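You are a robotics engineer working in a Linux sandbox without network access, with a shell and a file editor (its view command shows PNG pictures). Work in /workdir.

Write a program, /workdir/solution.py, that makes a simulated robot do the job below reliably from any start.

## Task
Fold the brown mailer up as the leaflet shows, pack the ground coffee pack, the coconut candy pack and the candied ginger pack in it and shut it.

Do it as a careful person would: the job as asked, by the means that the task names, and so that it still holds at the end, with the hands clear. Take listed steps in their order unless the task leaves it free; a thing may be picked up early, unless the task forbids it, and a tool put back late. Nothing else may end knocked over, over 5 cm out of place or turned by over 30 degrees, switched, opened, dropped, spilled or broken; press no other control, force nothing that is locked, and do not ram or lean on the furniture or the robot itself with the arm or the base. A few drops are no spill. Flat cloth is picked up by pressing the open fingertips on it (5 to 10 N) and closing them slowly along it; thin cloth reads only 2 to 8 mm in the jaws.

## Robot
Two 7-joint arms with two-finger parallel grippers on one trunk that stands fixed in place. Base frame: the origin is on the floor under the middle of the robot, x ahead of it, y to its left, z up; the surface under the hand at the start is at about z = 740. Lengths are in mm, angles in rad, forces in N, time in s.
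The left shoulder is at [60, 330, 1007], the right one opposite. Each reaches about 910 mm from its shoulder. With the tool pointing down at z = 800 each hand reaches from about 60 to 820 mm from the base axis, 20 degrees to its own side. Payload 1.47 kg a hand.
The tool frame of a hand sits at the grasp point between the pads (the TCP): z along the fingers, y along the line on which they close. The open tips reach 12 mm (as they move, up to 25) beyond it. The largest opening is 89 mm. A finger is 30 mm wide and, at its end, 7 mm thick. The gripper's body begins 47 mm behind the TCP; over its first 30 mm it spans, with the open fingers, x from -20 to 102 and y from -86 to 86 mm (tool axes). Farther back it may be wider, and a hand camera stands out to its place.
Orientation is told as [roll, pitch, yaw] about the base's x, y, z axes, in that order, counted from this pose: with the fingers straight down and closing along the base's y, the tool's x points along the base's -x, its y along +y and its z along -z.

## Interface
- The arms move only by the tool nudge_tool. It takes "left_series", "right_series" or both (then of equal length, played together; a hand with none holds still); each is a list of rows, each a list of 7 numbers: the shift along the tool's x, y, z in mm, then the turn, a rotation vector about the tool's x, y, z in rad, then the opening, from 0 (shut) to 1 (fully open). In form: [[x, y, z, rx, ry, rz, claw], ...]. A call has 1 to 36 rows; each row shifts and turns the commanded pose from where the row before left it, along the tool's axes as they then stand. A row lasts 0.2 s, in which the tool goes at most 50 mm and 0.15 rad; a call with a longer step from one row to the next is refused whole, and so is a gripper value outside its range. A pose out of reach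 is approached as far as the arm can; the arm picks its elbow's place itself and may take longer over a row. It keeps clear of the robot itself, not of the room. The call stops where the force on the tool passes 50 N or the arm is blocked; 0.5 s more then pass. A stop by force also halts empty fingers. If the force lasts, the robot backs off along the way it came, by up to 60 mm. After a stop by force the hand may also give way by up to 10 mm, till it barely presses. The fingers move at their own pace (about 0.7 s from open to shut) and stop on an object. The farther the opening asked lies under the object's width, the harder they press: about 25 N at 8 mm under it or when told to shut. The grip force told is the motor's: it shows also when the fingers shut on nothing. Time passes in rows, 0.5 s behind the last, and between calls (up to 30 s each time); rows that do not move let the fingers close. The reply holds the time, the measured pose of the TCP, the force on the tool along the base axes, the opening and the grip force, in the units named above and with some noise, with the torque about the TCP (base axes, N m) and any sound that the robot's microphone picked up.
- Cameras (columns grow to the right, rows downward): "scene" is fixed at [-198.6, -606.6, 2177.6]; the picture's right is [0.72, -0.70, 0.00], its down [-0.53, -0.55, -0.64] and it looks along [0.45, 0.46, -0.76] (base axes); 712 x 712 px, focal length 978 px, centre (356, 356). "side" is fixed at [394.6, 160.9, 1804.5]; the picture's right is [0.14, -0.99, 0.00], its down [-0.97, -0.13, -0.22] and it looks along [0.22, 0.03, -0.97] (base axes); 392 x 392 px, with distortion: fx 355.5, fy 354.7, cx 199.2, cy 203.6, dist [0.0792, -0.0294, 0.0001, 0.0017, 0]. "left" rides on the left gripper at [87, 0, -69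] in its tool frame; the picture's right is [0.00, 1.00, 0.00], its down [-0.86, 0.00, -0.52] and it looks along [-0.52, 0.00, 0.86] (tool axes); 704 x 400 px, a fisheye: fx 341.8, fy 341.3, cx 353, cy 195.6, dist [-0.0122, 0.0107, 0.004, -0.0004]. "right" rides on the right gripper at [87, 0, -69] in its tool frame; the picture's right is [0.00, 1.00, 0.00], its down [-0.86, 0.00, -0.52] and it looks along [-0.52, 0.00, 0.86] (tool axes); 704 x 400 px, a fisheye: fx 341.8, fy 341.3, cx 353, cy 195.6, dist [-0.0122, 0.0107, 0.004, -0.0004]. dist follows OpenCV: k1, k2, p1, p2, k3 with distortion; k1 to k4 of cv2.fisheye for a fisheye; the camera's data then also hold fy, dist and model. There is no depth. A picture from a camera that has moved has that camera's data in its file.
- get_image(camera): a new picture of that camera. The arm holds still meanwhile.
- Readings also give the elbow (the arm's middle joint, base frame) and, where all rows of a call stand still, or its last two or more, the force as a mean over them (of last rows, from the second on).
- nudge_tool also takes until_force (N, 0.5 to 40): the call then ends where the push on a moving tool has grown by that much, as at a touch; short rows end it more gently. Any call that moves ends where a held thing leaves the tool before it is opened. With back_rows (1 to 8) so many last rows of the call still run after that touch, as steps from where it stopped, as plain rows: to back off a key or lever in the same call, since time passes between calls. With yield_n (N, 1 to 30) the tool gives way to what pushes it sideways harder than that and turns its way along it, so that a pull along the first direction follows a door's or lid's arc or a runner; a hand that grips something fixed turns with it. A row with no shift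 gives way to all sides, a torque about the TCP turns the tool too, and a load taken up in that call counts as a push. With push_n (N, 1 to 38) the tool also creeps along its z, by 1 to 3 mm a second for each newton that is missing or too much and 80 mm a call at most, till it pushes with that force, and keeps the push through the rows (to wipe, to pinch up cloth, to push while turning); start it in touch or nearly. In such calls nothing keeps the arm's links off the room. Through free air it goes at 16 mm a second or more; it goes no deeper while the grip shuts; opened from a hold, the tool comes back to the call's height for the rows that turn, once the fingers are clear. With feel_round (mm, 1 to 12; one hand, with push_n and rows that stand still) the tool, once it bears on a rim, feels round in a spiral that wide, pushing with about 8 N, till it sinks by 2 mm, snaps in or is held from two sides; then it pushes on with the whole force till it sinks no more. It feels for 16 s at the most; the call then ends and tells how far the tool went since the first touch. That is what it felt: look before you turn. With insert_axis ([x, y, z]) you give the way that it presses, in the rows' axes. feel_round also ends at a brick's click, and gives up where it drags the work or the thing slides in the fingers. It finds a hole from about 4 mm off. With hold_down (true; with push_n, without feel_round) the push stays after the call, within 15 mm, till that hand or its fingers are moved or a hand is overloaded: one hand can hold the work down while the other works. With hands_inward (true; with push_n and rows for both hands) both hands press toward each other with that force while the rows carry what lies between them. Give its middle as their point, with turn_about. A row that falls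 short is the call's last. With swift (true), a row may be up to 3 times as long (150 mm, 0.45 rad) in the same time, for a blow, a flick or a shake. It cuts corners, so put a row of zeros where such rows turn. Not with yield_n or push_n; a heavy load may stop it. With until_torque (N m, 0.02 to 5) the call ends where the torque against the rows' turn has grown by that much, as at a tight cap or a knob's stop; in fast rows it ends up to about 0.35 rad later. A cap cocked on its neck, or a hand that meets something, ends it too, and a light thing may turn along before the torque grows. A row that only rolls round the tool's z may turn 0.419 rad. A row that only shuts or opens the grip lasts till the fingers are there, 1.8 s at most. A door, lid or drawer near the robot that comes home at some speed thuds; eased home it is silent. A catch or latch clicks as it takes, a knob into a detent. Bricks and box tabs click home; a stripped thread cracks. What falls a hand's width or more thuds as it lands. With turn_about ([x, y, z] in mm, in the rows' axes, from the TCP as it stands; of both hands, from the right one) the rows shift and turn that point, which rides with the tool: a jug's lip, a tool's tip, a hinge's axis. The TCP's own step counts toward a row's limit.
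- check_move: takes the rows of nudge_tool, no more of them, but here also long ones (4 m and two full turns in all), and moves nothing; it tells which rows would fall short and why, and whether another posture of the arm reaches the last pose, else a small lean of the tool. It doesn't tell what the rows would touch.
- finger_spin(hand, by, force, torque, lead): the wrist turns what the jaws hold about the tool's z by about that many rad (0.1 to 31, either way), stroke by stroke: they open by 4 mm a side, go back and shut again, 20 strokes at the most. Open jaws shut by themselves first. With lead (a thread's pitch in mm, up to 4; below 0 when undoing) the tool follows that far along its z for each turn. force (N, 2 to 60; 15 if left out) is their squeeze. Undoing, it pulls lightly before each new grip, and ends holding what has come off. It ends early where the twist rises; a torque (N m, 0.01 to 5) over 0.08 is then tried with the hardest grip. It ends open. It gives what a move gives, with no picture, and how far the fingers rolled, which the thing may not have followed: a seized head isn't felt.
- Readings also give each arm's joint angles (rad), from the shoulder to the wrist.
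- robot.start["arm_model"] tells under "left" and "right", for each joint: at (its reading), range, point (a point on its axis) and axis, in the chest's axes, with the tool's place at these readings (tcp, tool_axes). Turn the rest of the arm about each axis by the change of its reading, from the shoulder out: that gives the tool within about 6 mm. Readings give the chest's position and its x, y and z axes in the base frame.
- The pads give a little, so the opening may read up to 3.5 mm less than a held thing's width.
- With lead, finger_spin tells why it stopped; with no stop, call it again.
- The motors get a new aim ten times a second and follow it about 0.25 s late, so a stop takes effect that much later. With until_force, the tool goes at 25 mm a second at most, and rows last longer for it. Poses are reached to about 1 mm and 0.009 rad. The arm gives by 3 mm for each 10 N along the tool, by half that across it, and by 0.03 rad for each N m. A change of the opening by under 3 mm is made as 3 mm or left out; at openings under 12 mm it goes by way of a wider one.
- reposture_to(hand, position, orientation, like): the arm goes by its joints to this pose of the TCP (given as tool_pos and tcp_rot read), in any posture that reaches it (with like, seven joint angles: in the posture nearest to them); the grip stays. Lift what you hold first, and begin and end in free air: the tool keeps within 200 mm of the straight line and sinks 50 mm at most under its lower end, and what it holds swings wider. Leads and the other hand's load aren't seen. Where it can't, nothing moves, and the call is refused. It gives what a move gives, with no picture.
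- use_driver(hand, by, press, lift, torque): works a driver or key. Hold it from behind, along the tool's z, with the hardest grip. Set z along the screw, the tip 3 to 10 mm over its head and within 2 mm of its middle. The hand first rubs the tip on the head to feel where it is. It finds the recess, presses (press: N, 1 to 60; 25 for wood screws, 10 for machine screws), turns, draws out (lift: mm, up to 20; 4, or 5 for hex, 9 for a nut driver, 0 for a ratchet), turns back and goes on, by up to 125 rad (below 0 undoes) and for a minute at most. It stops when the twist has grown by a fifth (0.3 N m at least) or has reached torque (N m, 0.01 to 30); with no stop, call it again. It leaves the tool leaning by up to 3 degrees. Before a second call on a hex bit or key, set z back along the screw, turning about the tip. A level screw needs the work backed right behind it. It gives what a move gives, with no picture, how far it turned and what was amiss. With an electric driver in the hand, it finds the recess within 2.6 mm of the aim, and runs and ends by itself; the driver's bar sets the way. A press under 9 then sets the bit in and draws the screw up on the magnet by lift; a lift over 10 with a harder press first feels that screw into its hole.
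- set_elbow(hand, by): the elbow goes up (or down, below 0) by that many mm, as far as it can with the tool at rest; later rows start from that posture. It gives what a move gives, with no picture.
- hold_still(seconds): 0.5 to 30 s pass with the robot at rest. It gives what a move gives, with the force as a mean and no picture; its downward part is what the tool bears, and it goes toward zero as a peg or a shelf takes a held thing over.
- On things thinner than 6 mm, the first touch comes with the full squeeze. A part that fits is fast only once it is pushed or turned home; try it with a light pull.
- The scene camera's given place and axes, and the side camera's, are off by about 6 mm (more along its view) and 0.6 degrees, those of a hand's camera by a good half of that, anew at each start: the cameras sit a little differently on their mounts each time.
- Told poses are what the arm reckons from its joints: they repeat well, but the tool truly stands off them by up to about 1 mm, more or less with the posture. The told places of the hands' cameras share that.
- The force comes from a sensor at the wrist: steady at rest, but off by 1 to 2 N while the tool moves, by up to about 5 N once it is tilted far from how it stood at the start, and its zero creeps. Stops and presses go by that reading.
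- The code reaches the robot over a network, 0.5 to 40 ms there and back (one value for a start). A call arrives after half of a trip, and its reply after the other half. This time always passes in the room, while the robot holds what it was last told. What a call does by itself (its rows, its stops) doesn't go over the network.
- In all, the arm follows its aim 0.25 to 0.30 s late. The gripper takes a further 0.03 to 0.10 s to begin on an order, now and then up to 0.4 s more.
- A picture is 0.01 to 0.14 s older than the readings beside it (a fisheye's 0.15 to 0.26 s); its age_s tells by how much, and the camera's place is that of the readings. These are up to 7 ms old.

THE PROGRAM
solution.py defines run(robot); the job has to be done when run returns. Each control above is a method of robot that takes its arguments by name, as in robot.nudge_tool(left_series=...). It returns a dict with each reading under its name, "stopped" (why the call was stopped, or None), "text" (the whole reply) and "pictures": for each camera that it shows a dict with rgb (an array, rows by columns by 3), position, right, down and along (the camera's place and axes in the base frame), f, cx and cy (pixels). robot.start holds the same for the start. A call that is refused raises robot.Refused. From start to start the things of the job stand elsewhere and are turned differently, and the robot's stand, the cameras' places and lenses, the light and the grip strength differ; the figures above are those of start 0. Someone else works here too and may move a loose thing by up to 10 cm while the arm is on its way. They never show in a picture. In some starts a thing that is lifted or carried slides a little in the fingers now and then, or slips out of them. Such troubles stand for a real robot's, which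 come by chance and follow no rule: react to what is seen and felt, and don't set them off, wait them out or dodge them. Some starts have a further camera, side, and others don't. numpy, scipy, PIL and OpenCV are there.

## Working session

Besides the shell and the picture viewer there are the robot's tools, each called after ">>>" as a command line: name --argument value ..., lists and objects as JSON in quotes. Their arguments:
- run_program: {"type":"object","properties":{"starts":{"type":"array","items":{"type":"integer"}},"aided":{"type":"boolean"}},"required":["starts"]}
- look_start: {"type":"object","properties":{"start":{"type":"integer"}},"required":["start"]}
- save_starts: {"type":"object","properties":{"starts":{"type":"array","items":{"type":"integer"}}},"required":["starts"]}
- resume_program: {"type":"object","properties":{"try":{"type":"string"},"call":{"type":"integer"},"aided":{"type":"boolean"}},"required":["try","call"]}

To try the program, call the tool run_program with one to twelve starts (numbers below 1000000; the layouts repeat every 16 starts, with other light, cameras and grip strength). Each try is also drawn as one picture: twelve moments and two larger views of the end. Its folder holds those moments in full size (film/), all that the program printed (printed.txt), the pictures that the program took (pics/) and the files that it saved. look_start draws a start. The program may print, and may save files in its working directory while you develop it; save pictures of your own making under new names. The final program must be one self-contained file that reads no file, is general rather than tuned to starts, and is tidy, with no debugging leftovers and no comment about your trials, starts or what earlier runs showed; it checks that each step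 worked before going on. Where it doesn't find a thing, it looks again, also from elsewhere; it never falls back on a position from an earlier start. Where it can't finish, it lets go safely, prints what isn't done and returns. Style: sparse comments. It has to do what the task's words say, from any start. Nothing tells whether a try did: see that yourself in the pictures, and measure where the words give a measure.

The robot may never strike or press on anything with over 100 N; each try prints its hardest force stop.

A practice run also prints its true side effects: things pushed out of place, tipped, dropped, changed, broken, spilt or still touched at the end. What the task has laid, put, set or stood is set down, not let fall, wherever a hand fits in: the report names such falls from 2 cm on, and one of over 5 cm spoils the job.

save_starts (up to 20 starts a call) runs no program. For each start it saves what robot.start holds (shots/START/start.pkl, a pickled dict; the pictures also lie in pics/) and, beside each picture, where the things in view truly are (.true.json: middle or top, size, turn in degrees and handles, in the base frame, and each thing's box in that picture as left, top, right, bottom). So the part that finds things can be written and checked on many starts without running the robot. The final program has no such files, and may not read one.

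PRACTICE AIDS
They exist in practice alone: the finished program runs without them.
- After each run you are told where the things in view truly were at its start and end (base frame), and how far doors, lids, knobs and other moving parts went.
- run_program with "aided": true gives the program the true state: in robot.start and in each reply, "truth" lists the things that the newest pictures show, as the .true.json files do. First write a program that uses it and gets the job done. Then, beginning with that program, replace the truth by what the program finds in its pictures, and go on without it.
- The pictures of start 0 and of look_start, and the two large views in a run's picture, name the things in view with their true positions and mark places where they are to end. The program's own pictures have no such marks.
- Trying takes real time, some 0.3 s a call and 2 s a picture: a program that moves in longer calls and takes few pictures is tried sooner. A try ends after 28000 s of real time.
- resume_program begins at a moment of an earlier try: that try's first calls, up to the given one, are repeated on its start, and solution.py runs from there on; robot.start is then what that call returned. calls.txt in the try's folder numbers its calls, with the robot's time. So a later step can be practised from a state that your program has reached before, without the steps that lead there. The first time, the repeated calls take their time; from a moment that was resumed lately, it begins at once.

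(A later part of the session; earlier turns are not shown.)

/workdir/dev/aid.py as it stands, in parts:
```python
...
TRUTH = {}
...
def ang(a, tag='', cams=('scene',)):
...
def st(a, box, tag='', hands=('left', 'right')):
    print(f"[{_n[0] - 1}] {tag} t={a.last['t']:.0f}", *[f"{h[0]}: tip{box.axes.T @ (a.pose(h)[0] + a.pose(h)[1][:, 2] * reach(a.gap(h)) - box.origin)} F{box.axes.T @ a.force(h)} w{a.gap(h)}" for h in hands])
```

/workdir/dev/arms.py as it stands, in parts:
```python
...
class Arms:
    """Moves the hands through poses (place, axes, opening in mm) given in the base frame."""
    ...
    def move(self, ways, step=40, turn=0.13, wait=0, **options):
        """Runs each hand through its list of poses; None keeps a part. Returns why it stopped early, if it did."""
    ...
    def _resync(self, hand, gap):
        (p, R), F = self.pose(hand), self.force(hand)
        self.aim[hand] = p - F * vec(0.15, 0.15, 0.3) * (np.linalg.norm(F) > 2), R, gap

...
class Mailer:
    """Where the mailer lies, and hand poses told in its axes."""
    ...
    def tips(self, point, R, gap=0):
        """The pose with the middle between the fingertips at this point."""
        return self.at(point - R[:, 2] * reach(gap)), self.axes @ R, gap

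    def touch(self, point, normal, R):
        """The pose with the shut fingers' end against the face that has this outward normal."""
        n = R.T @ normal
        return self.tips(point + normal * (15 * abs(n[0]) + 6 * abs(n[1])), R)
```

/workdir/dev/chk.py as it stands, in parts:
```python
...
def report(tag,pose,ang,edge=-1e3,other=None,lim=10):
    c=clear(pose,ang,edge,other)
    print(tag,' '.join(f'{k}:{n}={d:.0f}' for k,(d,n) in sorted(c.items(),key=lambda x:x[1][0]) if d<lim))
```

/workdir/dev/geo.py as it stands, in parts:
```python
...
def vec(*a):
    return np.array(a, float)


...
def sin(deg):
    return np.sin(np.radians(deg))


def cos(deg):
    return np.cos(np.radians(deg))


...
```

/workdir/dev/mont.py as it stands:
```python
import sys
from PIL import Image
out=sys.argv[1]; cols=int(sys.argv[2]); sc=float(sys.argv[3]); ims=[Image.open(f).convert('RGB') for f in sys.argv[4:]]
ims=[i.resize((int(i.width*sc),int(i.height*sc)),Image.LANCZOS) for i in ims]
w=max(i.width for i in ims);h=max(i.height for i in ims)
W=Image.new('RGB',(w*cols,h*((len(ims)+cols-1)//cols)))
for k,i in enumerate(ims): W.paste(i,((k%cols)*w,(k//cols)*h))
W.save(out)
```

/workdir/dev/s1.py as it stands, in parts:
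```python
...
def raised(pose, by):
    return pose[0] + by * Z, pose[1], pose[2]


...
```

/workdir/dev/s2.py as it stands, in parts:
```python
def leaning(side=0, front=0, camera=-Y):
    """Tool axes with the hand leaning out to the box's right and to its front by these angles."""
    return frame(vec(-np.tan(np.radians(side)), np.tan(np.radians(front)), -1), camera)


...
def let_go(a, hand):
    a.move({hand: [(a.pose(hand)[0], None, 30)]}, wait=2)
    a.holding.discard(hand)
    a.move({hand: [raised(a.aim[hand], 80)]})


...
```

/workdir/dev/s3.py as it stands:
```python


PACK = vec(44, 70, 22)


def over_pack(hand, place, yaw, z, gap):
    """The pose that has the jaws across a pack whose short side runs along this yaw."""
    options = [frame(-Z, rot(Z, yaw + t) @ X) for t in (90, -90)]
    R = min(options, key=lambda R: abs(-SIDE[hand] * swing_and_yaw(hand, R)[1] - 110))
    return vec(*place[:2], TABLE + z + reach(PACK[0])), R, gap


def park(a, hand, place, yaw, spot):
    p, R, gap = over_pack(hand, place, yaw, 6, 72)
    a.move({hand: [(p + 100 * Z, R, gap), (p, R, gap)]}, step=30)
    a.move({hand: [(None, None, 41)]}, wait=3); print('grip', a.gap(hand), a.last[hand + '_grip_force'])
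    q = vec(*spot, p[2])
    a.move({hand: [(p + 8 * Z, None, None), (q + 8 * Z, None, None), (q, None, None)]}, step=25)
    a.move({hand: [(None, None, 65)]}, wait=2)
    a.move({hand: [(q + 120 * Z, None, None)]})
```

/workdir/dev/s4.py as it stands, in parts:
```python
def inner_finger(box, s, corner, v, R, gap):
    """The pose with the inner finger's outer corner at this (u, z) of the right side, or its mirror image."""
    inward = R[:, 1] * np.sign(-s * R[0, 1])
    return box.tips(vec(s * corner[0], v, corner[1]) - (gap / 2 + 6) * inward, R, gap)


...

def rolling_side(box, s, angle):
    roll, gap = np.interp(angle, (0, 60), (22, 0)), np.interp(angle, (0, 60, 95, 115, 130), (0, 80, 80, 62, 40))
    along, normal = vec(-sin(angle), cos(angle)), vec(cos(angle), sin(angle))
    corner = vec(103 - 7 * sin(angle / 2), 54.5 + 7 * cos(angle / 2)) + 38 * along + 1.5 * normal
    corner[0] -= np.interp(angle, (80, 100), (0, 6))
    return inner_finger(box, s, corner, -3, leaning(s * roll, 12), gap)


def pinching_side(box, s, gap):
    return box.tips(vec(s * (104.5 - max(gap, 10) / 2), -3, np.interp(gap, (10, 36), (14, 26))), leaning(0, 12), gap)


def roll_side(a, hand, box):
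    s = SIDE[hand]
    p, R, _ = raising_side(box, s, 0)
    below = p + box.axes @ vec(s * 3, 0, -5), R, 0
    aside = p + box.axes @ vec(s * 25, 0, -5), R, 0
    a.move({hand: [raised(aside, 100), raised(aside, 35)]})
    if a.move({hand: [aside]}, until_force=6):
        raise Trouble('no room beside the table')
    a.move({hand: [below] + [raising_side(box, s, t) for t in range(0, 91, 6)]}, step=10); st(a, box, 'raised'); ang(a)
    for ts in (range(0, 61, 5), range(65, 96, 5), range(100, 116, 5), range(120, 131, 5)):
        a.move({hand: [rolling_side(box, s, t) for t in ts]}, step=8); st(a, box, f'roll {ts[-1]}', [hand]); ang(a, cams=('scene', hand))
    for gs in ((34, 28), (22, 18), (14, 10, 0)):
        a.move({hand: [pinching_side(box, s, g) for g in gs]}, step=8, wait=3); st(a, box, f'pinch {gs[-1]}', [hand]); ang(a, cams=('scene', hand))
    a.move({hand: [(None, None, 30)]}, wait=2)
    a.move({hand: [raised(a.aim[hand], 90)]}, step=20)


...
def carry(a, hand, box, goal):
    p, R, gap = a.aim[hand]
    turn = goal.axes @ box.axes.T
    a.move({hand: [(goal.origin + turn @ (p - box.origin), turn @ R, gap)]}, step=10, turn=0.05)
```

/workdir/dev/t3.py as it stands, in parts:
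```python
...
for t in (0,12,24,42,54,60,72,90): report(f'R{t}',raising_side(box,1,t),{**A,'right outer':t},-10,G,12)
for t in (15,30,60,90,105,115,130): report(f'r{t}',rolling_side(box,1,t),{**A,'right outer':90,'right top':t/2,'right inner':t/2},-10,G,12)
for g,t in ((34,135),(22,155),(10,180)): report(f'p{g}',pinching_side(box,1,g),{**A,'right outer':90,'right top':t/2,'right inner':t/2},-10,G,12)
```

>>> resume_program --try "027_start7" --call 159 --aided true

```text
start 7: the program ran to its end; ended at 348 s after 47 calls; force stops 0; side effects: none; picture: runs/028_start7/film.png
truly, at the start (base frame, mm): brown mailer middle [572.0, 72.0, 741.0], turned -87.0 degrees; ground coffee pack middle [580.0, 370.0, 751.0], turned 35.0 degrees; brown mailer inside top [576.0, 72.0, 743.0], turned -87.0 degrees; coconut candy pack middle [694.0, -144.0, 751.0], turned -159.0 degrees; candied ginger pack middle [524.0, -211.0, 751.0], turned 161.0 degrees; brown mailer left inner wall middle [564.0, 261.0, 741.0], turned to 0.0 degrees (shut 90.0, open 0.0); brown mailer left wall top middle [565.0, 232.0, 741.0], turned to -0.0 degrees (shut 90.0, open 0.0); brown mailer left back ear middle [644.0, 198.0, 741.0], turned to 0.0 degrees (shut 90.0, open 0.0); brown mailer left outer wall middle [567.0, 202.0, 741.0], turned to -0.0 degrees (shut 90.0, open 0.0); brown mailer left lid wing middle [722.0, 190.0, 741.0], turned to 0.0 degrees (shut 90.0, open 0.0); brown mailer left front ear middle [490.0, 191.0, 741.0], turned to -0.0 degrees (shut 90.0, open 0.0); brown mailer back wall middle [650.0, 76.0, 741.0], turned to -0.0 degrees (shut 90.0, open 0.0); brown mailer lid middle [727.0, 79.0, 741.0], turned to -0.0 degrees (shut 90.0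, open 0.0); brown mailer front wall middle [495.0, 69.0, 741.0], turned to 0.0 degrees (shut 90.0, open 0.0); brown mailer right front ear middle [501.0, -53.0, 741.0], turned to -0.0 degrees (shut 90.0, open 0.0); brown mailer tuck flap middle [799.0, 82.0, 741.0], turned to -0.0 degrees (shut 90.0, open 0.0)
truly, at the end (base frame, mm): brown mailer middle [456.0, 28.0, 741.0], turned -78.0 degrees; ground coffee pack middle [580.0, 370.0, 751.0], turned 35.0 degrees; brown mailer inside top [460.0, 29.0, 743.0], turned -78.0 degrees; coconut candy pack middle [630.0, -420.0, 751.0], turned -159.0 degrees; candied ginger pack middle [520.0, -419.0, 751.0], turned 161.0 degrees; brown mailer right lid wing middle [542.0, -68.0, 844.0], turned to 1.4 degrees (shut 90.0, open 0.0); brown mailer left inner wall middle [433.0, 140.0, 802.0], turned to 61.0 degrees (shut 90.0, open 0.0); brown mailer left lid wing middle [497.0, 150.0, 844.0], turned to -0.2 degrees (shut 90.0, open 0.0); brown mailer right front ear middle [444.0, -77.0, 769.0], turned to 88.9 degrees (shut 90.0, open 0.0); brown mailer right back ear middle [509.0, -65.0, 769.0], turned to 85.8 degrees (shut 90.0, open 0.0); brown mailer left wall top middle [428.0, 162.0, 786.0], turned to 38.8 degrees (shut 90.0, open 0.0); brown mailer left front ear middle [403.0, 120.0, 769.0], turned to 89.1 degrees (shut 90.0, open 0.0); brown mailer left back ear middle [468.0, 134.0, 769.0], turned to 85.8 degrees (shut 90.0, open 0.0); brown mailer left outer wall middle [432.0, 146.0, 762.0], turned to 51.3 degrees (shut 90.0, open 0.0); brown mailer right outer wall middle [482.0, -99.0, 742.0], turned to 0.0 degrees (shut 90.0, open 0.0); brown mailer lid middle [520.0, 41.0, 844.0], turned to 0.6 degrees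 (shut 90.0, open 0.0)
truly, parts that move: brown mailer left inner wall turns from 90 (shut) to 0 (open) degrees: 0 at the start, 0 to 113.5 on the way, 61 at the end; brown mailer left wall top turns from 90 (shut) to 0 (open) degrees: -0 at the start, -0.1 to 73.2 on the way, 38.8 at the end; brown mailer left back ear turns from 90 (shut) to 0 (open) degrees: 0 at the start, -1.1 to 152.7 on the way, 85.8 at the end; brown mailer left outer wall turns from 90 (shut) to 0 (open) degrees: -0 at the start, -0 to 90.5 on the way, 51.3 at the end; brown mailer left lid wing turns from 90 (shut) to 0 (open) degrees: 0 at the start, -0.2 to 0.1 on the way, -0.2 at the end; brown mailer left front ear turns from 90 (shut) to 0 (open) degrees: -0 at the start, -0.9 to 160.1 on the way, 89.1 at the end; brown mailer back wall turns from 90 (shut) to 0 (open) degrees: -0 at the start, -0 to 91.1 on the way, 91.1 at the end; brown mailer lid turns from 90 (shut) to 0 (open) degrees: -0 at the start, -0 to 1.1 on the way, 0.6 at the end
[1]  501 22 741 -90 0 bw=82 fw=92 rbe=91 rfe=91 rlw=1
[2] down 3 t=310 r: tip[99.   4.6 13.5] F[ 4.2 -3.4 16.4] w3.2
[3]  501 22 741 -90 0 bw=83 fw=93 rbe=91 rfe=91 rlw=1
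[4] down 6 t=311 r: tip[99.1  4.5 13.1] F[ 4.7 -3.8 21.1] w3.2
[5]  501 22 741 -90 0 bw=83 fw=93 rbe=91 rfe=91 rlw=1
[6] down 9 t=312 r: tip[98.7  4.1 10.2] F[ 6.5 -5.6 22. ] w3.2
[7]  501 22 741 -90 0 bw=87 fw=93 rbe=92 rfe=91 rlw=1
[8] down 12 t=313 r: tip[98.6  3.9  7.5] F[ 4.9 -5.1 21.6] w3.2
[9]  501 22 741 -90 0 bw=90 fw=93 rbe=92 rfe=92 rlw=1
[10] eased t=314 r: tip[98.7  3.8  7. ] F[ 3.8 -4.2 14.9] w3.2
[11]  501 22 741 -90 0 bw=91 fw=93 rbe=92 rfe=91 rlw=1
[12] carried t=316 l: tip[-219.8  -30.5  130.3] F[-0.9 -0.5  0. ] w0.0 r: tip[ 97.5 -18.    6.7] F[-0.6  4.2 10. ] w3.2
[13] carried 460 21 741 -78 0 bw=91 fw=93 rbe=91 rfe=91 rlw=1
[16] raised t=327 l: tip[-109.4   -3.    96.7] F[-1.9 -0.4 -0.4] w0.0 r: tip[99.3  1.4  6.4] F[ 1.5  2.  11.2] w3.2
[17]  (chain 92) 458 21 741 -78 0 lfe=89 liw=6 low=87 lwt=6 rbe=90 rfe=90 rlw=1
[18] roll 60 t=330 l: tip[-112.9   -2.7   82. ] F[-0.8  0.3  1.6] w80.8
[20]  (chain 92) 458 21 741 -78 0 lbe=90 lfe=90 liw=12 low=90 lwt=47 rbe=90 rfe=90 rlw=1
[21] roll 95 t=332 l: tip[-101.2   -2.5   58.8] F[-1.1  0.7  2.1] w81.2
[23]  (chain 92) 458 21 741 -78 0 lbe=90 lfe=90 liw=22 low=90 lwt=69 rbe=90 rfe=90 rlw=1
[24] roll 115 t=334 l: tip[-92.2  -2.7  44.8] F[-0.9  0.7  2.7] w62.9
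[26]  (chain 91) 458 21 741 -78 0 lbe=89 lfe=89 liw=39 low=89 lwt=73 rbe=90 rfe=90 rlw=1
[27] roll 130 t=335 l: tip[-86.2  -2.6  35.1] F[-1.6 -0.1  2.5] w40.5
[29]  (chain 91) 458 21 741 -78 0 lbe=89 lfe=89 liw=55 low=89 lwt=73 rbe=90 rfe=90 rlw=1
  [30] stop: stopped in row 5 (left hand): the held thing left the tool; the commanded pose is now the measured o
[31] pinch 28 t=338 l: tip[-91.4  -2.7  22.7] F[-5.2  0.4  0.8] w26.0
[33]  (chain 92) 459 20 741 -78 0 lbe=90 lfe=90 liw=86 low=90 lwt=69 rbe=92 rfe=92 rlw=1
[34] pinch 18 t=340 l: tip[-96.6  -2.6  18.6] F[-4.6 -0.3  2.6] w16.4
[36]  (chain 91) 458 20 741 -78 0 lbe=90 lfe=90 liw=104 low=90 lwt=66 rbe=92 rfe=92 rlw=1
[37] pinch 0 t=342 l: tip[-99.8  -2.4  17.8] F[-5.9 -0.8  9. ] w9.2
[39]  (chain 91) 458 20 742 -78 0 lbe=90 lfe=90 liw=114 low=90 lwt=66 rbe=92 rfe=92 rlw=1
[43] left side (chain 92) 456 24 741 -78 0 lbe=87 lfe=89 liw=61 lwt=39 rbe=90 rfe=90 rlw=1
[47] end (chain 83) 456 28 741 -78 0 lbe=86 lfe=89 liw=61 low=51 lwt=39 rbe=86 rfe=89 rlw=1
```

```bash
cd /workdir/dev
python3 - <<'EOF'
s=open('s4.py').read()
i=s.index('def rolling_side'); j=s.index('def pinching_side')
s=s[:i]+'''def rolling_side(box, s, angle):
    roll, gap = np.interp(angle, (0, 60), (26, 0)), np.interp(angle, (0, 60, 115, 130, 140), (0, 60, 60, 46, 38))
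    top, r = np.interp(angle, (0, 100), (0, 90)), np.interp(angle, (0, 105, 130), (18, 18, 34))
    along, normal = vec(-sin(angle), cos(angle)), vec(cos(angle), sin(angle))
    corner = vec(103 - 7 * sin(top), 54.5 + 7 * cos(top)) + r * along + 1.5 * normal
    corner[0] -= np.interp(angle, (80, 100), (0, 6))
    return inner_finger(box, s, corner, -3, leaning(s * roll, 12), gap)


'''+s[j:]
s=s.replace("range(100, 116, 5), range(120, 131, 5))","range(100, 116, 5), range(120, 141, 5))").replace("for gs in ((34, 28), (22, 18), (14, 10, 0))","for gs in ((32, 28), (22, 18), (14, 10, 0))")
open('s4.py','w').write(s)
EOF
cat > e20.py <<'EOF'


def run(robot):
    a = Arms(robot); box = ang(a)
    a.holding.add('right'); a._resync('right', 0)
    hand, s = 'left', -1
    for ts in (range(0, 61, 5), range(65, 96, 5), range(100, 116, 5), range(120, 141, 5)):
        a.move({hand: [rolling_side(box, s, t) for t in ts]}, step=8); st(a, box, f'roll {ts[-1]}', [hand]); ang(a, cams=('scene', hand))
    for gs in ((32, 28), (22, 18), (14, 10, 0)):
        a.move({hand: [pinching_side(box, s, g) for g in gs]}, step=8, wait=3); st(a, box, f'pinch {gs[-1]}', [hand]); ang(a, cams=('scene', hand))
    a.move({hand: [(None, None, 30)]}, wait=2)
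    a.move({hand: [raised(a.aim[hand], 90)]}, step=20); ang(a, 'left side', ('scene', 'left'))
    let_go(a, 'right'); ang(a, 'end', ('scene', 'left'))
EOF
./mk.sh geo.py arms.py aid.py s1.py s2.py s3.py s4.py e20.py
cat > t4.py <<'EOF'
from chk import *
exec(open('arms.py').read()); exec(open('s1.py').read()); exec(open('s2.py').read()); exec(open('s4.py').read())
box=Mailer(0,0,0); box.origin=vec(0,0,0)
A={'front':90,'back':90,'right back ear':90,'right front ear':90,'right outer':90}
for t in (0,15,30,60,90,100,105,115,130,140): report(f'r{t}',rolling_side(box,1,t),{**A,'right top':min(90,.9*t),'right inner':t-min(90,.9*t)},lim=9)
for g,t in ((32,145),(28,150),(22,160),(18,166),(10,180)): report(f'p{g}',pinching_side(box,1,g),{**A,'right top':90,'right inner':t-90},lim=9)
EOF
python3 t4.py
```

```text
ok
r0 tip+:right inner=-1 rib+:right inner=0 tip-:right inner=4
r15 tip+:right inner=-1 rib+:right inner=2
r30 tip+:right inner=-1 rib+:right inner=4
r60 tip+:right inner=-2 rib+:right inner=8
r90 tip+:right inner=-3
r100 tip+:right inner=-2
r105 tip+:right inner=-2
r115 tip+:right inner=-1
r130 tip+:right inner=-2
r140 tip+:right inner=-2 tip-:right outer=6 rib-:right outer=6 rib+:right inner=8
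p32 tip+:right inner=-1 tip-:right outer=0 rib-:right outer=0 rib+:right inner=8
p28 tip+:right inner=-2 tip-:right outer=0 rib-:right outer=0 rib+:right inner=6
p22 tip+:right inner=-1 tip-:right outer=0 rib-:right outer=0 rib+:right inner=4
p18 tip+:right inner=-2 tip-:right outer=0 rib-:right outer=0 rib+:right inner=2
p10 tip+:right inner=-0 rib+:right inner=-0 tip-:right outer=0 rib-:right outer=0
```

>>> resume_program --try "028_start7" --call 176 --aided true

```text
start 7: the program ran to its end; ended at 350 s after 32 calls; force stops 0; side effects: sh box left inner is still touched; picture: runs/029_start7/film.png
truly, at the start (base frame, mm): brown mailer middle [572.0, 72.0, 741.0], turned -87.0 degrees; ground coffee pack middle [580.0, 370.0, 751.0], turned 35.0 degrees; brown mailer inside top [576.0, 72.0, 743.0], turned -87.0 degrees; coconut candy pack middle [694.0, -144.0, 751.0], turned -159.0 degrees; candied ginger pack middle [524.0, -211.0, 751.0], turned 161.0 degrees; brown mailer left inner wall middle [564.0, 261.0, 741.0], turned to 0.0 degrees (shut 90.0, open 0.0); brown mailer left wall top middle [565.0, 232.0, 741.0], turned to -0.0 degrees (shut 90.0, open 0.0); brown mailer left back ear middle [644.0, 198.0, 741.0], turned to 0.0 degrees (shut 90.0, open 0.0); brown mailer left outer wall middle [567.0, 202.0, 741.0], turned to -0.0 degrees (shut 90.0, open 0.0); brown mailer left lid wing middle [722.0, 190.0, 741.0], turned to 0.0 degrees (shut 90.0, open 0.0); brown mailer left front ear middle [490.0, 191.0, 741.0], turned to -0.0 degrees (shut 90.0, open 0.0); brown mailer back wall middle [650.0, 76.0, 741.0], turned to -0.0 degrees (shut 90.0, open 0.0); brown mailer lid middle [727.0, 79.0, 741.0], turned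 to -0.0 degrees (shut 90.0, open 0.0); brown mailer front wall middle [495.0, 69.0, 741.0], turned to 0.0 degrees (shut 90.0, open 0.0); brown mailer right front ear middle [501.0, -53.0, 741.0], turned to -0.0 degrees (shut 90.0, open 0.0); brown mailer tuck flap middle [799.0, 82.0, 741.0], turned to -0.0 degrees (shut 90.0, open 0.0)
truly, at the end (base frame, mm): brown mailer middle [458.0, 20.0, 741.0], turned -78.0 degrees; ground coffee pack middle [580.0, 370.0, 751.0], turned 35.0 degrees; brown mailer inside top [462.0, 21.0, 743.0], turned -78.0 degrees; coconut candy pack middle [630.0, -420.0, 751.0], turned -159.0 degrees; candied ginger pack middle [520.0, -419.0, 751.0], turned 161.0 degrees; brown mailer left inner wall middle [432.0, 139.0, 817.0], turned to 5.5 degrees (shut 90.0, open 0.0); brown mailer right lid wing middle [545.0, -75.0, 844.0], turned to 1.4 degrees (shut 90.0, open 0.0); brown mailer left lid wing middle [499.0, 143.0, 844.0], turned to -1.3 degrees (shut 90.0, open 0.0); brown mailer left wall top middle [430.0, 148.0, 790.0], turned to 46.0 degrees (shut 90.0, open 0.0); brown mailer right front ear middle [447.0, -85.0, 769.0], turned to 88.9 degrees (shut 90.0, open 0.0); brown mailer right back ear middle [512.0, -72.0, 769.0], turned to 85.8 degrees (shut 90.0, open 0.0); brown mailer left front ear middle [404.0, 111.0, 769.0], turned to 89.1 degrees (shut 90.0, open 0.0); brown mailer left outer wall middle [433.0, 135.0, 764.0], turned to 57.7 degrees (shut 90.0, open 0.0); brown mailer left back ear middle [468.0, 126.0, 769.0], turned to 85.8 degrees (shut 90.0, open 0.0); brown mailer right outer wall middle [486.0, -107.0, 742.0], turned to 0.0 degrees (shut 90.0, open 0.0); brown mailer lid middle [522.0, 34.0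, 844.0], turned to 0.6 degrees (shut 90.0, open 0.0)
truly, parts that move: brown mailer left inner wall turns from 90 (shut) to 0 (open) degrees: 0 at the start, 0 to 17.5 on the way, 5.5 at the end; brown mailer left wall top turns from 90 (shut) to 0 (open) degrees: -0 at the start, -0.1 to 79.9 on the way, 46 at the end; brown mailer left back ear turns from 90 (shut) to 0 (open) degrees: 0 at the start, 0 to 90 on the way, 85.8 at the end; brown mailer left outer wall turns from 90 (shut) to 0 (open) degrees: -0 at the start, -0 to 90.5 on the way, 57.7 at the end; brown mailer left lid wing turns from 90 (shut) to 0 (open) degrees: 0 at the start, -1.3 to 0.1 on the way, -1.3 at the end; brown mailer left front ear turns from 90 (shut) to 0 (open) degrees: -0 at the start, -0 to 90 on the way, 89.1 at the end; brown mailer back wall turns from 90 (shut) to 0 (open) degrees: -0 at the start, -0 to 91.1 on the way, 91.1 at the end; brown mailer lid turns from 90 (shut) to 0 (open) degrees: -0 at the start, -0 to 0.7 on the way, 0.6 at the end
[1]  (chain 91) 458 21 741 -78 0 lfe=89 liw=6 low=87 lwt=6 rbe=90 rfe=90 rlw=1
[2] roll 60 t=331 l: tip[-118.7   -2.7   70.8] F[-1.6  0.1  2.9] w60.8
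[4]  (chain 92) 458 21 741 -78 0 lbe=90 lfe=90 liw=11 low=90 lwt=35 rbe=90 rfe=90 rlw=1
[5] roll 95 t=333 l: tip[-109.4   -2.1   57.7] F[-0.8  0.3  4. ] w61.6
[7]  (chain 92) 458 21 741 -78 0 lbe=90 lfe=90 liw=10 low=90 lwt=52 rbe=90 rfe=90 rlw=1
[8] roll 115 t=334 l: tip[-102.6   -1.6   48.3] F[-1.1  1.5  3.7] w62.4
[10]  (chain 92) 458 21 741 -78 0 lbe=90 lfe=90 liw=10 low=90 lwt=63 rbe=90 rfe=90 rlw=1
[11] roll 140 t=336 l: tip[-92.5  -1.1  34.2] F[-5.2  0.7  9.2] w40.7
[13]  (chain 92) 458 21 741 -78 0 lbe=89 lfe=90 liw=11 low=88 lwt=80 rbe=90 rfe=90 rlw=1
[14] pinch 28 t=338 l: tip[-94.4  -0.7  28.5] F[-13.2  -0.4  14.7] w34.0
[16]  (chain 92) 458 20 741 -78 0 lbe=90 lfe=90 liw=14 low=90 lwt=73 rbe=90 rfe=90 rlw=1
[17] pinch 18 t=339 l: tip[-94.9  -0.4  25.8] F[-3.6  1.5 14.7] w33.6
[19]  (chain 92) 458 20 741 -78 0 lbe=89 lfe=90 liw=16 low=89 lwt=76 rbe=91 rfe=91 rlw=1
[20] pinch 0 t=341 l: tip[-95.5  -0.2  24.7] F[ 2.   2.1 18.2] w33.6
[22]  (chain 92) 458 20 741 -78 0 lbe=89 lfe=90 liw=16 low=88 lwt=77 rbe=91 rfe=91 rlw=1
  [23] stop: stopped in row 3 (left hand): the held thing left the tool; the commanded pose is now the measured o
  [25] stop: stopped in row 3 (left hand): the held thing left the tool; the commanded pose is now the measured o
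[28] left side (chain 92) 457 23 741 -78 0 lfe=89 liw=5 llw=-1 low=59 lwt=46 rbe=90 rfe=90 rlw=1
[32] end (chain 83) 458 20 741 -78 0 lbe=86 lfe=89 liw=6 llw=-1 low=58 lwt=46 rbe=86 rfe=89 rlw=1
```

```bash
cd /workdir && f=$(ls runs/029_start7/pics/*left.png | tail -10 | head -6); echo $f; python3 dev/mont.py /tmp/m.png 2 1.0 $f
```

```text
runs/029_start7/pics/221_left.png runs/029_start7/pics/224_left.png runs/029_start7/pics/227_left.png runs/029_start7/pics/230_left.png runs/029_start7/pics/233_left.png runs/029_start7/pics/236_left.png
```

View /tmp/m.png

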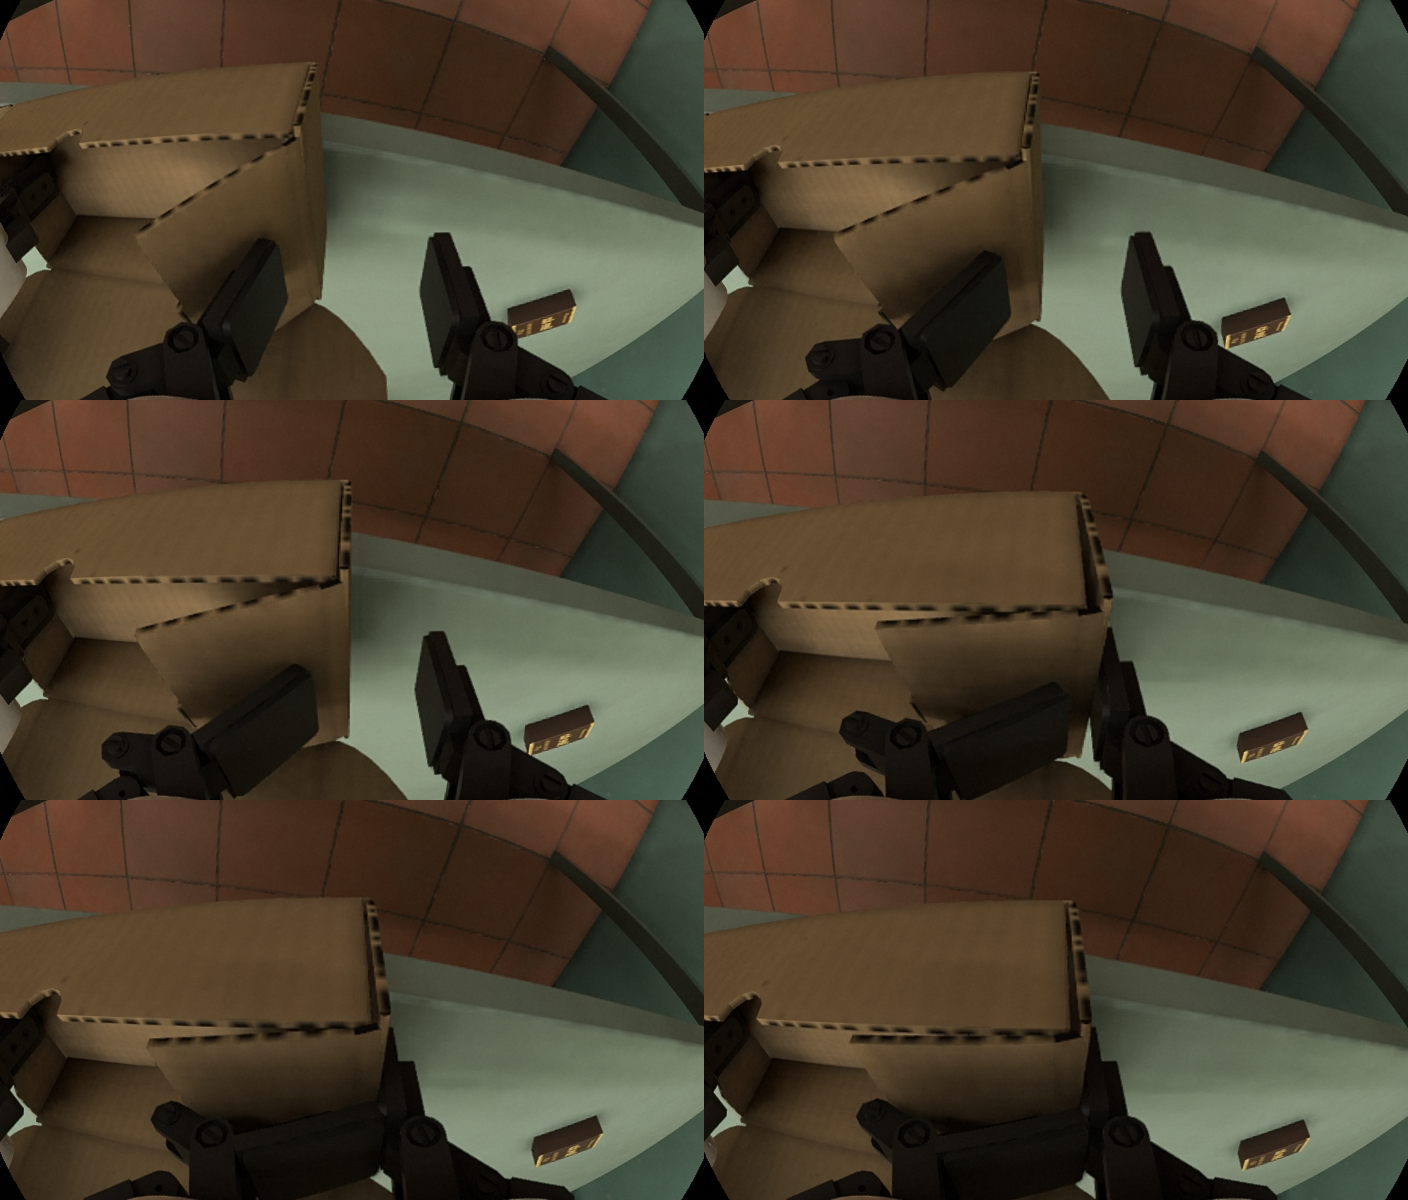

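```bash
cd /workdir/dev
python3 - <<'EOF'
s=open('s4.py').read()
i=s.index('def rolling_side'); j=s.index('def pinching_side')
s=s[:i]+'''def on_inner_wall(angle, r):
    """A point on the inner wall's face and its normal, as (u, z), with the wall tipped this far over the outer one."""
    top = min(0.9 * angle, 88)
    along, normal = vec(-sin(angle), cos(angle)), vec(cos(angle), sin(angle))
    return vec(103 - 7 * sin(top), 54.5 + 7 * cos(top)) + r * along + 1.5 * normal, normal


def tipping_side(box, s, angle, r):
    (u, z), (nu, nz) = on_inner_wall(angle, r)
    return box.touch(vec(s * u, -3, z), vec(s * nu, 0, nz), leaning(s * np.interp(angle, (0, 60), (26, 0)), 12))


def rolling_side(box, s, angle, gap):
    corner = on_inner_wall(angle, 36)[0] + vec(-6, 2)
    return inner_finger(box, s, corner, -3, leaning(s * np.interp(angle, (95, 115), (-6, 0)), 12), gap)


'''+s[j:]
open('s4.py','w').write(s)
EOF
cat > e20.py <<'EOF'


def run(robot):
    a = Arms(robot); box = ang(a)
    a.holding.add('right'); a._resync('right', 0)
    hand, s = 'left', -1
    def do(tag, poses, **k):
        a.move({hand: poses}, **k); st(a, box, tag, [hand]); ang(a, cams=('scene', hand))
    do('tip 60', [tipping_side(box, s, t, 18) for t in range(0, 61, 5)], step=8)
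    do('tip 105', [tipping_side(box, s, t, 18) for t in range(65, 106, 5)], step=8, wait=15)
    do('out', [tipping_side(box, s, 90, 18), tipping_side(box, s, 88, 36)], step=5)
    do('open', [rolling_side(box, s, 90, g) for g in (0, 10, 20, 30, 40, 50, 60)], step=4)
    do('roll 115', [rolling_side(box, s, t, 60) for t in range(95, 116, 5)], step=8)
    do('roll 140', [rolling_side(box, s, t, np.interp(t, (115, 130, 140), (60, 46, 38))) for t in range(120, 141, 5)], step=8)
    for gs in ((32, 28), (22, 18), (14, 10, 0)):
        do(f'pinch {gs[-1]}', [pinching_side(box, s, g) for g in gs], step=8, wait=3)
    a.move({hand: [(None, None, 30)]}, wait=2)
    a.move({hand: [raised(a.aim[hand], 90)]}, step=20); ang(a, 'left side', ('scene', 'left'))
    let_go(a, 'right'); ang(a, 'end', ('scene', 'left'))
EOF
./mk.sh geo.py arms.py aid.py s1.py s2.py s3.py s4.py e20.py
```

```text
ok
```

>>> resume_program --try "028_start7" --call 176 --aided true

```text
start 7: the program ran to its end; ended at 355 s after 36 calls; force stops 0; side effects: none; picture: runs/030_start7/film.png
truly, at the start (base frame, mm): brown mailer middle [572.0, 72.0, 741.0], turned -87.0 degrees; ground coffee pack middle [580.0, 370.0, 751.0], turned 35.0 degrees; brown mailer inside top [576.0, 72.0, 743.0], turned -87.0 degrees; coconut candy pack middle [694.0, -144.0, 751.0], turned -159.0 degrees; candied ginger pack middle [524.0, -211.0, 751.0], turned 161.0 degrees; brown mailer left inner wall middle [564.0, 261.0, 741.0], turned to 0.0 degrees (shut 90.0, open 0.0); brown mailer left wall top middle [565.0, 232.0, 741.0], turned to -0.0 degrees (shut 90.0, open 0.0); brown mailer left back ear middle [644.0, 198.0, 741.0], turned to 0.0 degrees (shut 90.0, open 0.0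); brown mailer left outer wall middle [567.0, 202.0, 741.0], turned to -0.0 degrees (shut 90.0, open 0.0); brown mailer left lid wing middle [722.0, 190.0, 741.0], turned to 0.0 degrees (shut 90.0, open 0.0); brown mailer left front ear middle [490.0, 191.0, 741.0], turned to -0.0 degrees (shut 90.0, open 0.0); brown mailer back wall middle [650.0, 76.0, 741.0], turned to -0.0 degrees (shut 90.0, open 0.0); brown mailer lid middle [727.0, 79.0, 741.0], turned to -0.0 degrees (shut 90.0, open 0.0); brown mailer front wall middle [495.0, 69.0, 741.0], turned to 0.0 degrees (shut 90.0, open 0.0); brown mailer right front ear middle [501.0, -53.0, 741.0], turned to -0.0 degrees (shut 90.0, open 0.0); brown mailer tuck flap middle [799.0, 82.0, 741.0], turned to -0.0 degrees (shut 90.0, open 0.0)
truly, at the end (base frame, mm): brown mailer middle [457.0, 19.0, 741.0], turned -78.0 degrees; ground coffee pack middle [580.0, 370.0, 751.0], turned 35.0 degrees; brown mailer inside top [461.0, 20.0, 743.0], turned -78.0 degrees; coconut candy pack middle [630.0, -420.0, 751.0], turned -159.0 degrees; candied ginger pack middle [520.0, -419.0, 751.0], turned 161.0 degrees; brown mailer right lid wing middle [544.0, -76.0, 844.0], turned to 1.4 degrees (shut 90.0, open 0.0); brown mailer left inner wall middle [434.0, 129.0, 800.0], turned to 58.1 degrees (shut 90.0, open 0.0); brown mailer left lid wing middle [499.0, 141.0, 844.0], turned to -0.2 degrees (shut 90.0, open 0.0); brown mailer right front ear middle [446.0, -86.0, 769.0], turned to 88.9 degrees (shut 90.0, open 0.0); brown mailer right back ear middle [510.0, -73.0, 769.0], turned to 85.8 degrees (shut 90.0, open 0.0); brown mailer left wall top middle [430.0, 152.0, 787.0], turned to 46.0 degrees (shut 90.0, open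 0.0); brown mailer left front ear middle [405.0, 111.0, 769.0], turned to 89.0 degrees (shut 90.0, open 0.0); brown mailer left back ear middle [469.0, 125.0, 769.0], turned to 85.8 degrees (shut 90.0, open 0.0); brown mailer left outer wall middle [433.0, 137.0, 762.0], turned to 51.5 degrees (shut 90.0, open 0.0); brown mailer right outer wall middle [484.0, -108.0, 741.0], turned to -0.0 degrees (shut 90.0, open 0.0); brown mailer lid middle [521.0, 33.0, 844.0], turned to 0.6 degrees (shut 90.0, open 0.0)
truly, parts that move: brown mailer left inner wall turns from 90 (shut) to 0 (open) degrees: 0 at the start, 0 to 110.3 on the way, 58.1 at the end; brown mailer left wall top turns from 90 (shut) to 0 (open) degrees: -0 at the start, -0 to 87.8 on the way, 46 at the end; brown mailer left back ear turns from 90 (shut) to 0 (open) degrees: 0 at the start, 0 to 90 on the way, 85.8 at the end; brown mailer left outer wall turns from 90 (shut) to 0 (open) degrees: -0 at the start, -0 to 90.5 on the way, 51.5 at the end; brown mailer left lid wing turns from 90 (shut) to 0 (open) degrees: 0 at the start, -0.2 to 0.1 on the way, -0.2 at the end; brown mailer left front ear turns from 90 (shut) to 0 (open) degrees: -0 at the start, -0 to 90 on the way, 89 at the end; brown mailer back wall turns from 90 (shut) to 0 (open) degrees: -0 at the start, -0 to -0 on the way, -0 at the end; brown mailer lid turns from 90 (shut) to 0 (open) degrees: -0 at the start, -0 to 0.7 on the way, 0.6 at the end
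[1]  (chain 91) 458 21 741 -78 0 lfe=89 liw=6 low=87 lwt=6 rbe=90 rfe=90 rlw=1
[2] tip 60 t=331 l: tip[-85.5  -2.9  74.7] F[-2.3 -0.8  1.9] w0.0
[4]  (chain 92) 458 21 741 -78 0 lbe=90 lfe=90 liw=11 low=90 lwt=46 rbe=90 rfe=90 rlw=1
[5] tip 105 t=336 l: tip[-77.4  -2.5  59.5] F[-4.4 -0.5  8.2] w0.0
[7]  (chain 92) 458 21 741 -78 0 lbe=90 lfe=90 liw=23 low=90 lwt=70 rbe=90 rfe=90 rlw=1
[8] out t=338 l: tip[-60.7  -2.5  61.4] F[-1.1 -0.4  0.9] w0.0
[10]  (chain 92) 458 21 741 -78 0 lbe=90 lfe=90 liw=18 low=90 lwt=71 rbe=90 rfe=90
[11] open t=341 l: tip[-89.6  -2.9  62.7] F[-0.3 -0.1  1.2] w60.1
[13]  (chain 92) 458 21 741 -78 0 lbe=89 lfe=90 liw=18 low=84 lwt=79 rbe=90 rfe=90 rlw=1
[14] roll 115 t=343 l: tip[-92.   -2.7  43.7] F[ 0.4 -0.1  2.2] w60.3
[16]  (chain 91) 458 21 741 -78 0 lbe=89 lfe=89 liw=28 low=84 lwt=88 rbe=90 rfe=90 rlw=1
[17] roll 140 t=344 l: tip[-90.1  -2.6  30.8] F[0.1 0.3 2.7] w38.4
[19]  (chain 91) 458 21 741 -78 0 lbe=89 lfe=89 liw=61 low=86 lwt=77 rbe=90 rfe=90 rlw=1
[20] pinch 28 t=346 l: tip[-92.1  -2.3  22.8] F[-4.6 -0.1  3.5] w28.8
[22]  (chain 91) 458 21 741 -78 0 lbe=89 lfe=89 liw=73 low=88 lwt=80 rbe=90 rfe=90 rlw=1
[23] pinch 18 t=348 l: tip[-95.5  -2.3  20.1] F[-2.  -0.4  6.6] w19.6
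[25]  (chain 91) 458 21 741 -78 0 lbe=90 lfe=90 liw=83 low=90 lwt=82 rbe=90 rfe=90 rlw=1
[26] pinch 0 t=349 l: tip[-100.4   -1.8   19.5] F[-6.1 -1.7 15.2] w9.7
[28]  (chain 91) 458 21 741 -78 0 lbe=90 lfe=90 liw=110 low=90 lwt=70 rbe=90 rfe=90 rlw=1
[32] left side (chain 92) 458 21 741 -78 0 lfe=89 liw=69 low=79 lwt=55 rbe=90 rfe=90 rlw=1
[36] end (chain 82) 457 19 741 -78 0 lbe=86 lfe=89 liw=58 low=52 lwt=46 rbe=86 rfe=89 rlw=1
```

```bash
cd /workdir/dev && cat > e21.py <<'EOF'


def run(robot):
    a = Arms(robot); box = ang(a)
    a.holding.add('right'); a._resync('right', 0); a._resync('left', 18)
    hand, s = 'left', -1
    def do(tag, poses, **k):
        a.move({hand: poses}, **k); st(a, box, tag, [hand]); ang(a, cams=('scene', hand))
        print('    ', [round(TRUTH['left ' + n]['now'], 1) for n in ('outer wall', 'wall top', 'inner wall')], a.last['left_grip_force'], a.last['left_torque'])
    def tilted(gap, roll, z):
        R = leaning(s * roll, 12)
        return box.tips(vec(s * (104.5 - gap / 2 + (55 - z) * sin(-roll)), -3, z), R, gap)
    do('p15', [tilted(15, 0, 17)], step=3, wait=3)
    for roll in (-3, -5, -7, -9, -11):
        do(f'roll {roll}', [tilted(15, roll, 16)], step=3, wait=3)
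    a.move({hand: [(None, None, 30)]}, wait=2)
    a.move({hand: [raised(a.aim[hand], 90)]}, step=20); ang(a, 'left side', ('scene', 'left'))
    let_go(a, 'right'); ang(a, 'end', ('scene', 'left'))
EOF
./mk.sh geo.py arms.py aid.py s1.py s2.py s3.py s4.py e21.py
```

```text
ok
```

>>> resume_program --try "030_start7" --call 201 --aided true

```text
start 7: the program ran to its end; ended at 364 s after 28 calls; force stops 0; side effects: none; picture: runs/031_start7/film.png
truly, at the start (base frame, mm): brown mailer middle [572.0, 72.0, 741.0], turned -87.0 degrees; ground coffee pack middle [580.0, 370.0, 751.0], turned 35.0 degrees; brown mailer inside top [576.0, 72.0, 743.0], turned -87.0 degrees; coconut candy pack middle [694.0, -144.0, 751.0], turned -159.0 degrees; candied ginger pack middle [524.0, -211.0, 751.0], turned 161.0 degrees; brown mailer left inner wall middle [564.0, 261.0, 741.0], turned to 0.0 degrees (shut 90.0, open 0.0); brown mailer left wall top middle [565.0, 232.0, 741.0], turned to -0.0 degrees (shut 90.0, open 0.0); brown mailer left back ear middle [644.0, 198.0, 741.0], turned to 0.0 degrees (shut 90.0, open 0.0); brown mailer left outer wall middle [567.0, 202.0, 741.0], turned to -0.0 degrees (shut 90.0, open 0.0); brown mailer left lid wing middle [722.0, 190.0, 741.0], turned to 0.0 degrees (shut 90.0, open 0.0); brown mailer left front ear middle [490.0, 191.0, 741.0], turned to -0.0 degrees (shut 90.0, open 0.0); brown mailer back wall middle [650.0, 76.0, 741.0], turned to -0.0 degrees (shut 90.0, open 0.0); brown mailer lid middle [727.0, 79.0, 741.0], turned to -0.0 degrees (shut 90.0, open 0.0); brown mailer front wall middle [495.0, 69.0, 741.0], turned to 0.0 degrees (shut 90.0, open 0.0); brown mailer right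 front ear middle [501.0, -53.0, 741.0], turned to -0.0 degrees (shut 90.0, open 0.0); brown mailer tuck flap middle [799.0, 82.0, 741.0], turned to -0.0 degrees (shut 90.0, open 0.0)
truly, at the end (base frame, mm): brown mailer middle [458.0, 29.0, 741.0], turned -79.0 degrees; ground coffee pack middle [580.0, 370.0, 751.0], turned 35.0 degrees; brown mailer inside top [462.0, 29.0, 743.0], turned -79.0 degrees; coconut candy pack middle [630.0, -420.0, 751.0], turned -159.0 degrees; candied ginger pack middle [520.0, -419.0, 751.0], turned 161.0 degrees; brown mailer right lid wing middle [544.0, -68.0, 844.0], turned to 1.4 degrees (shut 90.0, open 0.0); brown mailer left inner wall middle [436.0, 137.0, 798.0], turned to 64.0 degrees (shut 90.0, open 0.0); brown mailer left lid wing middle [501.0, 150.0, 844.0], turned to -0.2 degrees (shut 90.0, open 0.0); brown mailer right front ear middle [446.0, -76.0, 769.0], turned to 88.9 degrees (shut 90.0, open 0.0); brown mailer right back ear middle [510.0, -64.0, 769.0], turned to 85.8 degrees (shut 90.0, open 0.0); brown mailer left wall top middle [432.0, 162.0, 787.0], turned to 45.9 degrees (shut 90.0, open 0.0); brown mailer left front ear middle [406.0, 121.0, 769.0], turned to 88.8 degrees (shut 90.0, open 0.0); brown mailer left back ear middle [471.0, 135.0, 769.0], turned to 85.8 degrees (shut 90.0, open 0.0); brown mailer left outer wall middle [435.0, 146.0, 762.0], turned to 51.8 degrees (shut 90.0, open 0.0); brown mailer right outer wall middle [484.0, -99.0, 742.0], turned to 0.0 degrees (shut 90.0, open 0.0); brown mailer lid middle [522.0, 41.0, 844.0], turned to 0.6 degrees (shut 90.0, open 0.0)
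truly, parts that move: brown mailer left inner wall turns from 90 (shut) to 0 (open) degrees: 0 at the start, 0 to 111.6 on the way, 64 at the end; brown mailer left wall top turns from 90 (shut) to 0 (open) degrees: -0 at the start, -0 to 87.8 on the way, 45.9 at the end; brown mailer left back ear turns from 90 (shut) to 0 (open) degrees: 0 at the start, 0 to 90 on the way, 85.8 at the end; brown mailer left outer wall turns from 90 (shut) to 0 (open) degrees: -0 at the start, -0 to 90.5 on the way, 51.8 at the end; brown mailer left lid wing turns from 90 (shut) to 0 (open) degrees: 0 at the start, -0.2 to 0.1 on the way, -0.2 at the end; brown mailer left front ear turns from 90 (shut) to 0 (open) degrees: -0 at the start, -0 to 90 on the way, 88.8 at the end; brown mailer back wall turns from 90 (shut) to 0 (open) degrees: -0 at the start, -0 to -0 on the way, -0 at the end; brown mailer lid turns from 90 (shut) to 0 (open) degrees: -0 at the start, -0 to 0.7 on the way, 0.6 at the end
[1]  (chain 92) 458 21 741 -78 0 lbe=90 lfe=90 liw=83 low=90 lwt=82 rbe=90 rfe=90 rlw=1
[2] p15 t=349 l: tip[-96.5  -2.1  20.1] F[0.2 2.3 7.4] w18.1
[4]  (chain 92) 458 21 741 -78 0 lbe=89 lfe=89 liw=88 low=90 lwt=80 rbe=90 rfe=90 rlw=1
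     [89.5, 79.5, 87.5] 11.7 [-0.2, -0.08, 0.14]
[5] roll -3 t=350 l: tip[-96.4  -2.   19.8] F[2.2 2.4 8. ] w18.3
[7]  (chain 92) 458 21 741 -78 0 lbe=90 lfe=90 liw=91 low=90 lwt=76 rbe=90 rfe=90 rlw=1
     [90.5, 76.3, 91.3] 11.6 [-0.56, -0.1, 0.1]
[8] roll -5 t=352 l: tip[-97.2  -2.4  19.7] F[3.6 1.6 7.6] w18.8
[10]  (chain 92) 458 21 741 -78 0 lbe=90 lfe=90 liw=93 low=90 lwt=75 rbe=90 rfe=90 rlw=1
     [90.5, 75.1, 93.3] 12.8 [-0.73, -0.12, 0.05]
[11] roll -7 t=353 l: tip[-99.2  -3.   19.6] F[3.1 1.7 6.7] w18.3
[13]  (chain 92) 458 21 741 -78 0 lbe=90 lfe=90 liw=99 low=90 lwt=72 rbe=90 rfe=90 rlw=1
     [90.5, 72.2, 98.7] 12.3 [-0.67, -0.05, 0.12]
  [14] stop: stopped in row 4 (left hand): the held thing left the tool; the commanded pose is now the measured o
[15] roll -9 t=357 l: tip[-104.5   -3.1   16.6] F[-3.9 -0.2  3.1] w15.5
[17]  (chain 92) 458 22 741 -78 0 lbe=90 lfe=90 liw=111 low=90 lwt=69 rbe=90 rfe=90 rlw=1
     [90.5, 68.7, 111.3] 3.6 [-0.14, 0.02, 0.0]
[18] roll -11 t=358 l: tip[-105.    -3.    16.4] F[-2.3  0.1  4.4] w16.8
[20]  (chain 92) 458 22 741 -78 0 lbe=90 lfe=90 liw=111 low=90 lwt=69 rbe=90 rfe=90 rlw=1
     [90.5, 68.9, 111.1] 6.0 [-0.23, 0.04, 0.01]
[24] left side (chain 92) 458 24 742 -78 0 lfe=89 liw=64 low=52 lwt=46 rbe=90 rfe=90 rlw=1
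[28] end (chain 82) 458 29 741 -79 0 lbe=86 lfe=89 liw=64 low=52 lwt=46 rbe=86 rfe=89 rlw=1
```

```bash
cd /workdir && cat dev/cam.py; ls runs/027_start7/pics | grep -v json | grep -v scene | tr '\n' ' '; cat runs/027_start7/pics/$(ls runs/027_start7/pics | grep right.json | tail -1)
```

```text
import numpy as np, cv2, json, glob, pickle
def project(c, P):
    P=np.asarray(P,float); d=P-np.asarray(c['position'])
    x=d@np.asarray(c['right']); y=d@np.asarray(c['down']); z=d@np.asarray(c['along'])
    f=c['f']; fy=c.get('fy',f); m=c.get('model')
    if m=='fisheye':
        r=np.hypot(x,y)+1e-12; th=np.arctan2(r,z); k=c['dist']
        t=th*(1+k[0]*th**2+k[1]*th**4+k[2]*th**6+k[3]*th**8)
        u=x/r*t; v=y/r*t
    else:
        u=x/z; v=y/z
        if m:
            k1,k2,p1,p2,k3=c['dist']; r2=u*u+v*v; s=1+k1*r2+k2*r2**2+k3*r2**3
            u,v=u*s+2*p1*u*v+p2*(r2+2*u*u), v*s+p1*(r2+2*v*v)+2*p2*u*v
    return np.stack([u*f+c['cx'],v*fy+c['cy']],-1)
def warp(c,o,ex,ey,w,h,res=1.0):
    X,Y=np.meshgrid(np.arange(w)*res,np.arange(h)*res)
    P=np.asarray(o)+X[...,None]*np.asarray(ex)+Y[...,None]*np.asarray(ey)
    uv=project(c,P).astype(np.float32)
    return cv2.remap(c['rgb'],uv[...,0],uv[...,1],cv2.INTER_CUBIC)
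def truth(s):
    T={}
    for f in glob.glob(f'/workdir/shots/{s}/pics/*.true.json'):
        for t in json.load(open(f))['things']: T[t['name']]=t
    return T
def start(s): return pickle.load(open(f'/workdir/shots/{s}/start.pkl','rb'))
151_left.png 173_right.png 183_right.png 201_left.png 204_left.png 207_left.png 210_left.png 214_left.png 218_left.png 221_left.png 225_left.png 229_left.png {"position": [402.6, -78.5, 840.6], "right": [0.0009, 1.0, -0.0012], "down": [0.752, 0.0001, 0.6592], "along": [0.6592, -0.0015, -0.752], "f": 341.8, "cx": 353.0, "cy": 195.6, "fy": 341.3, "dist": [-0.0122, 0.0107, 0.004, -0.0004], "model": "fisheye", "age_s": 0.219}
```

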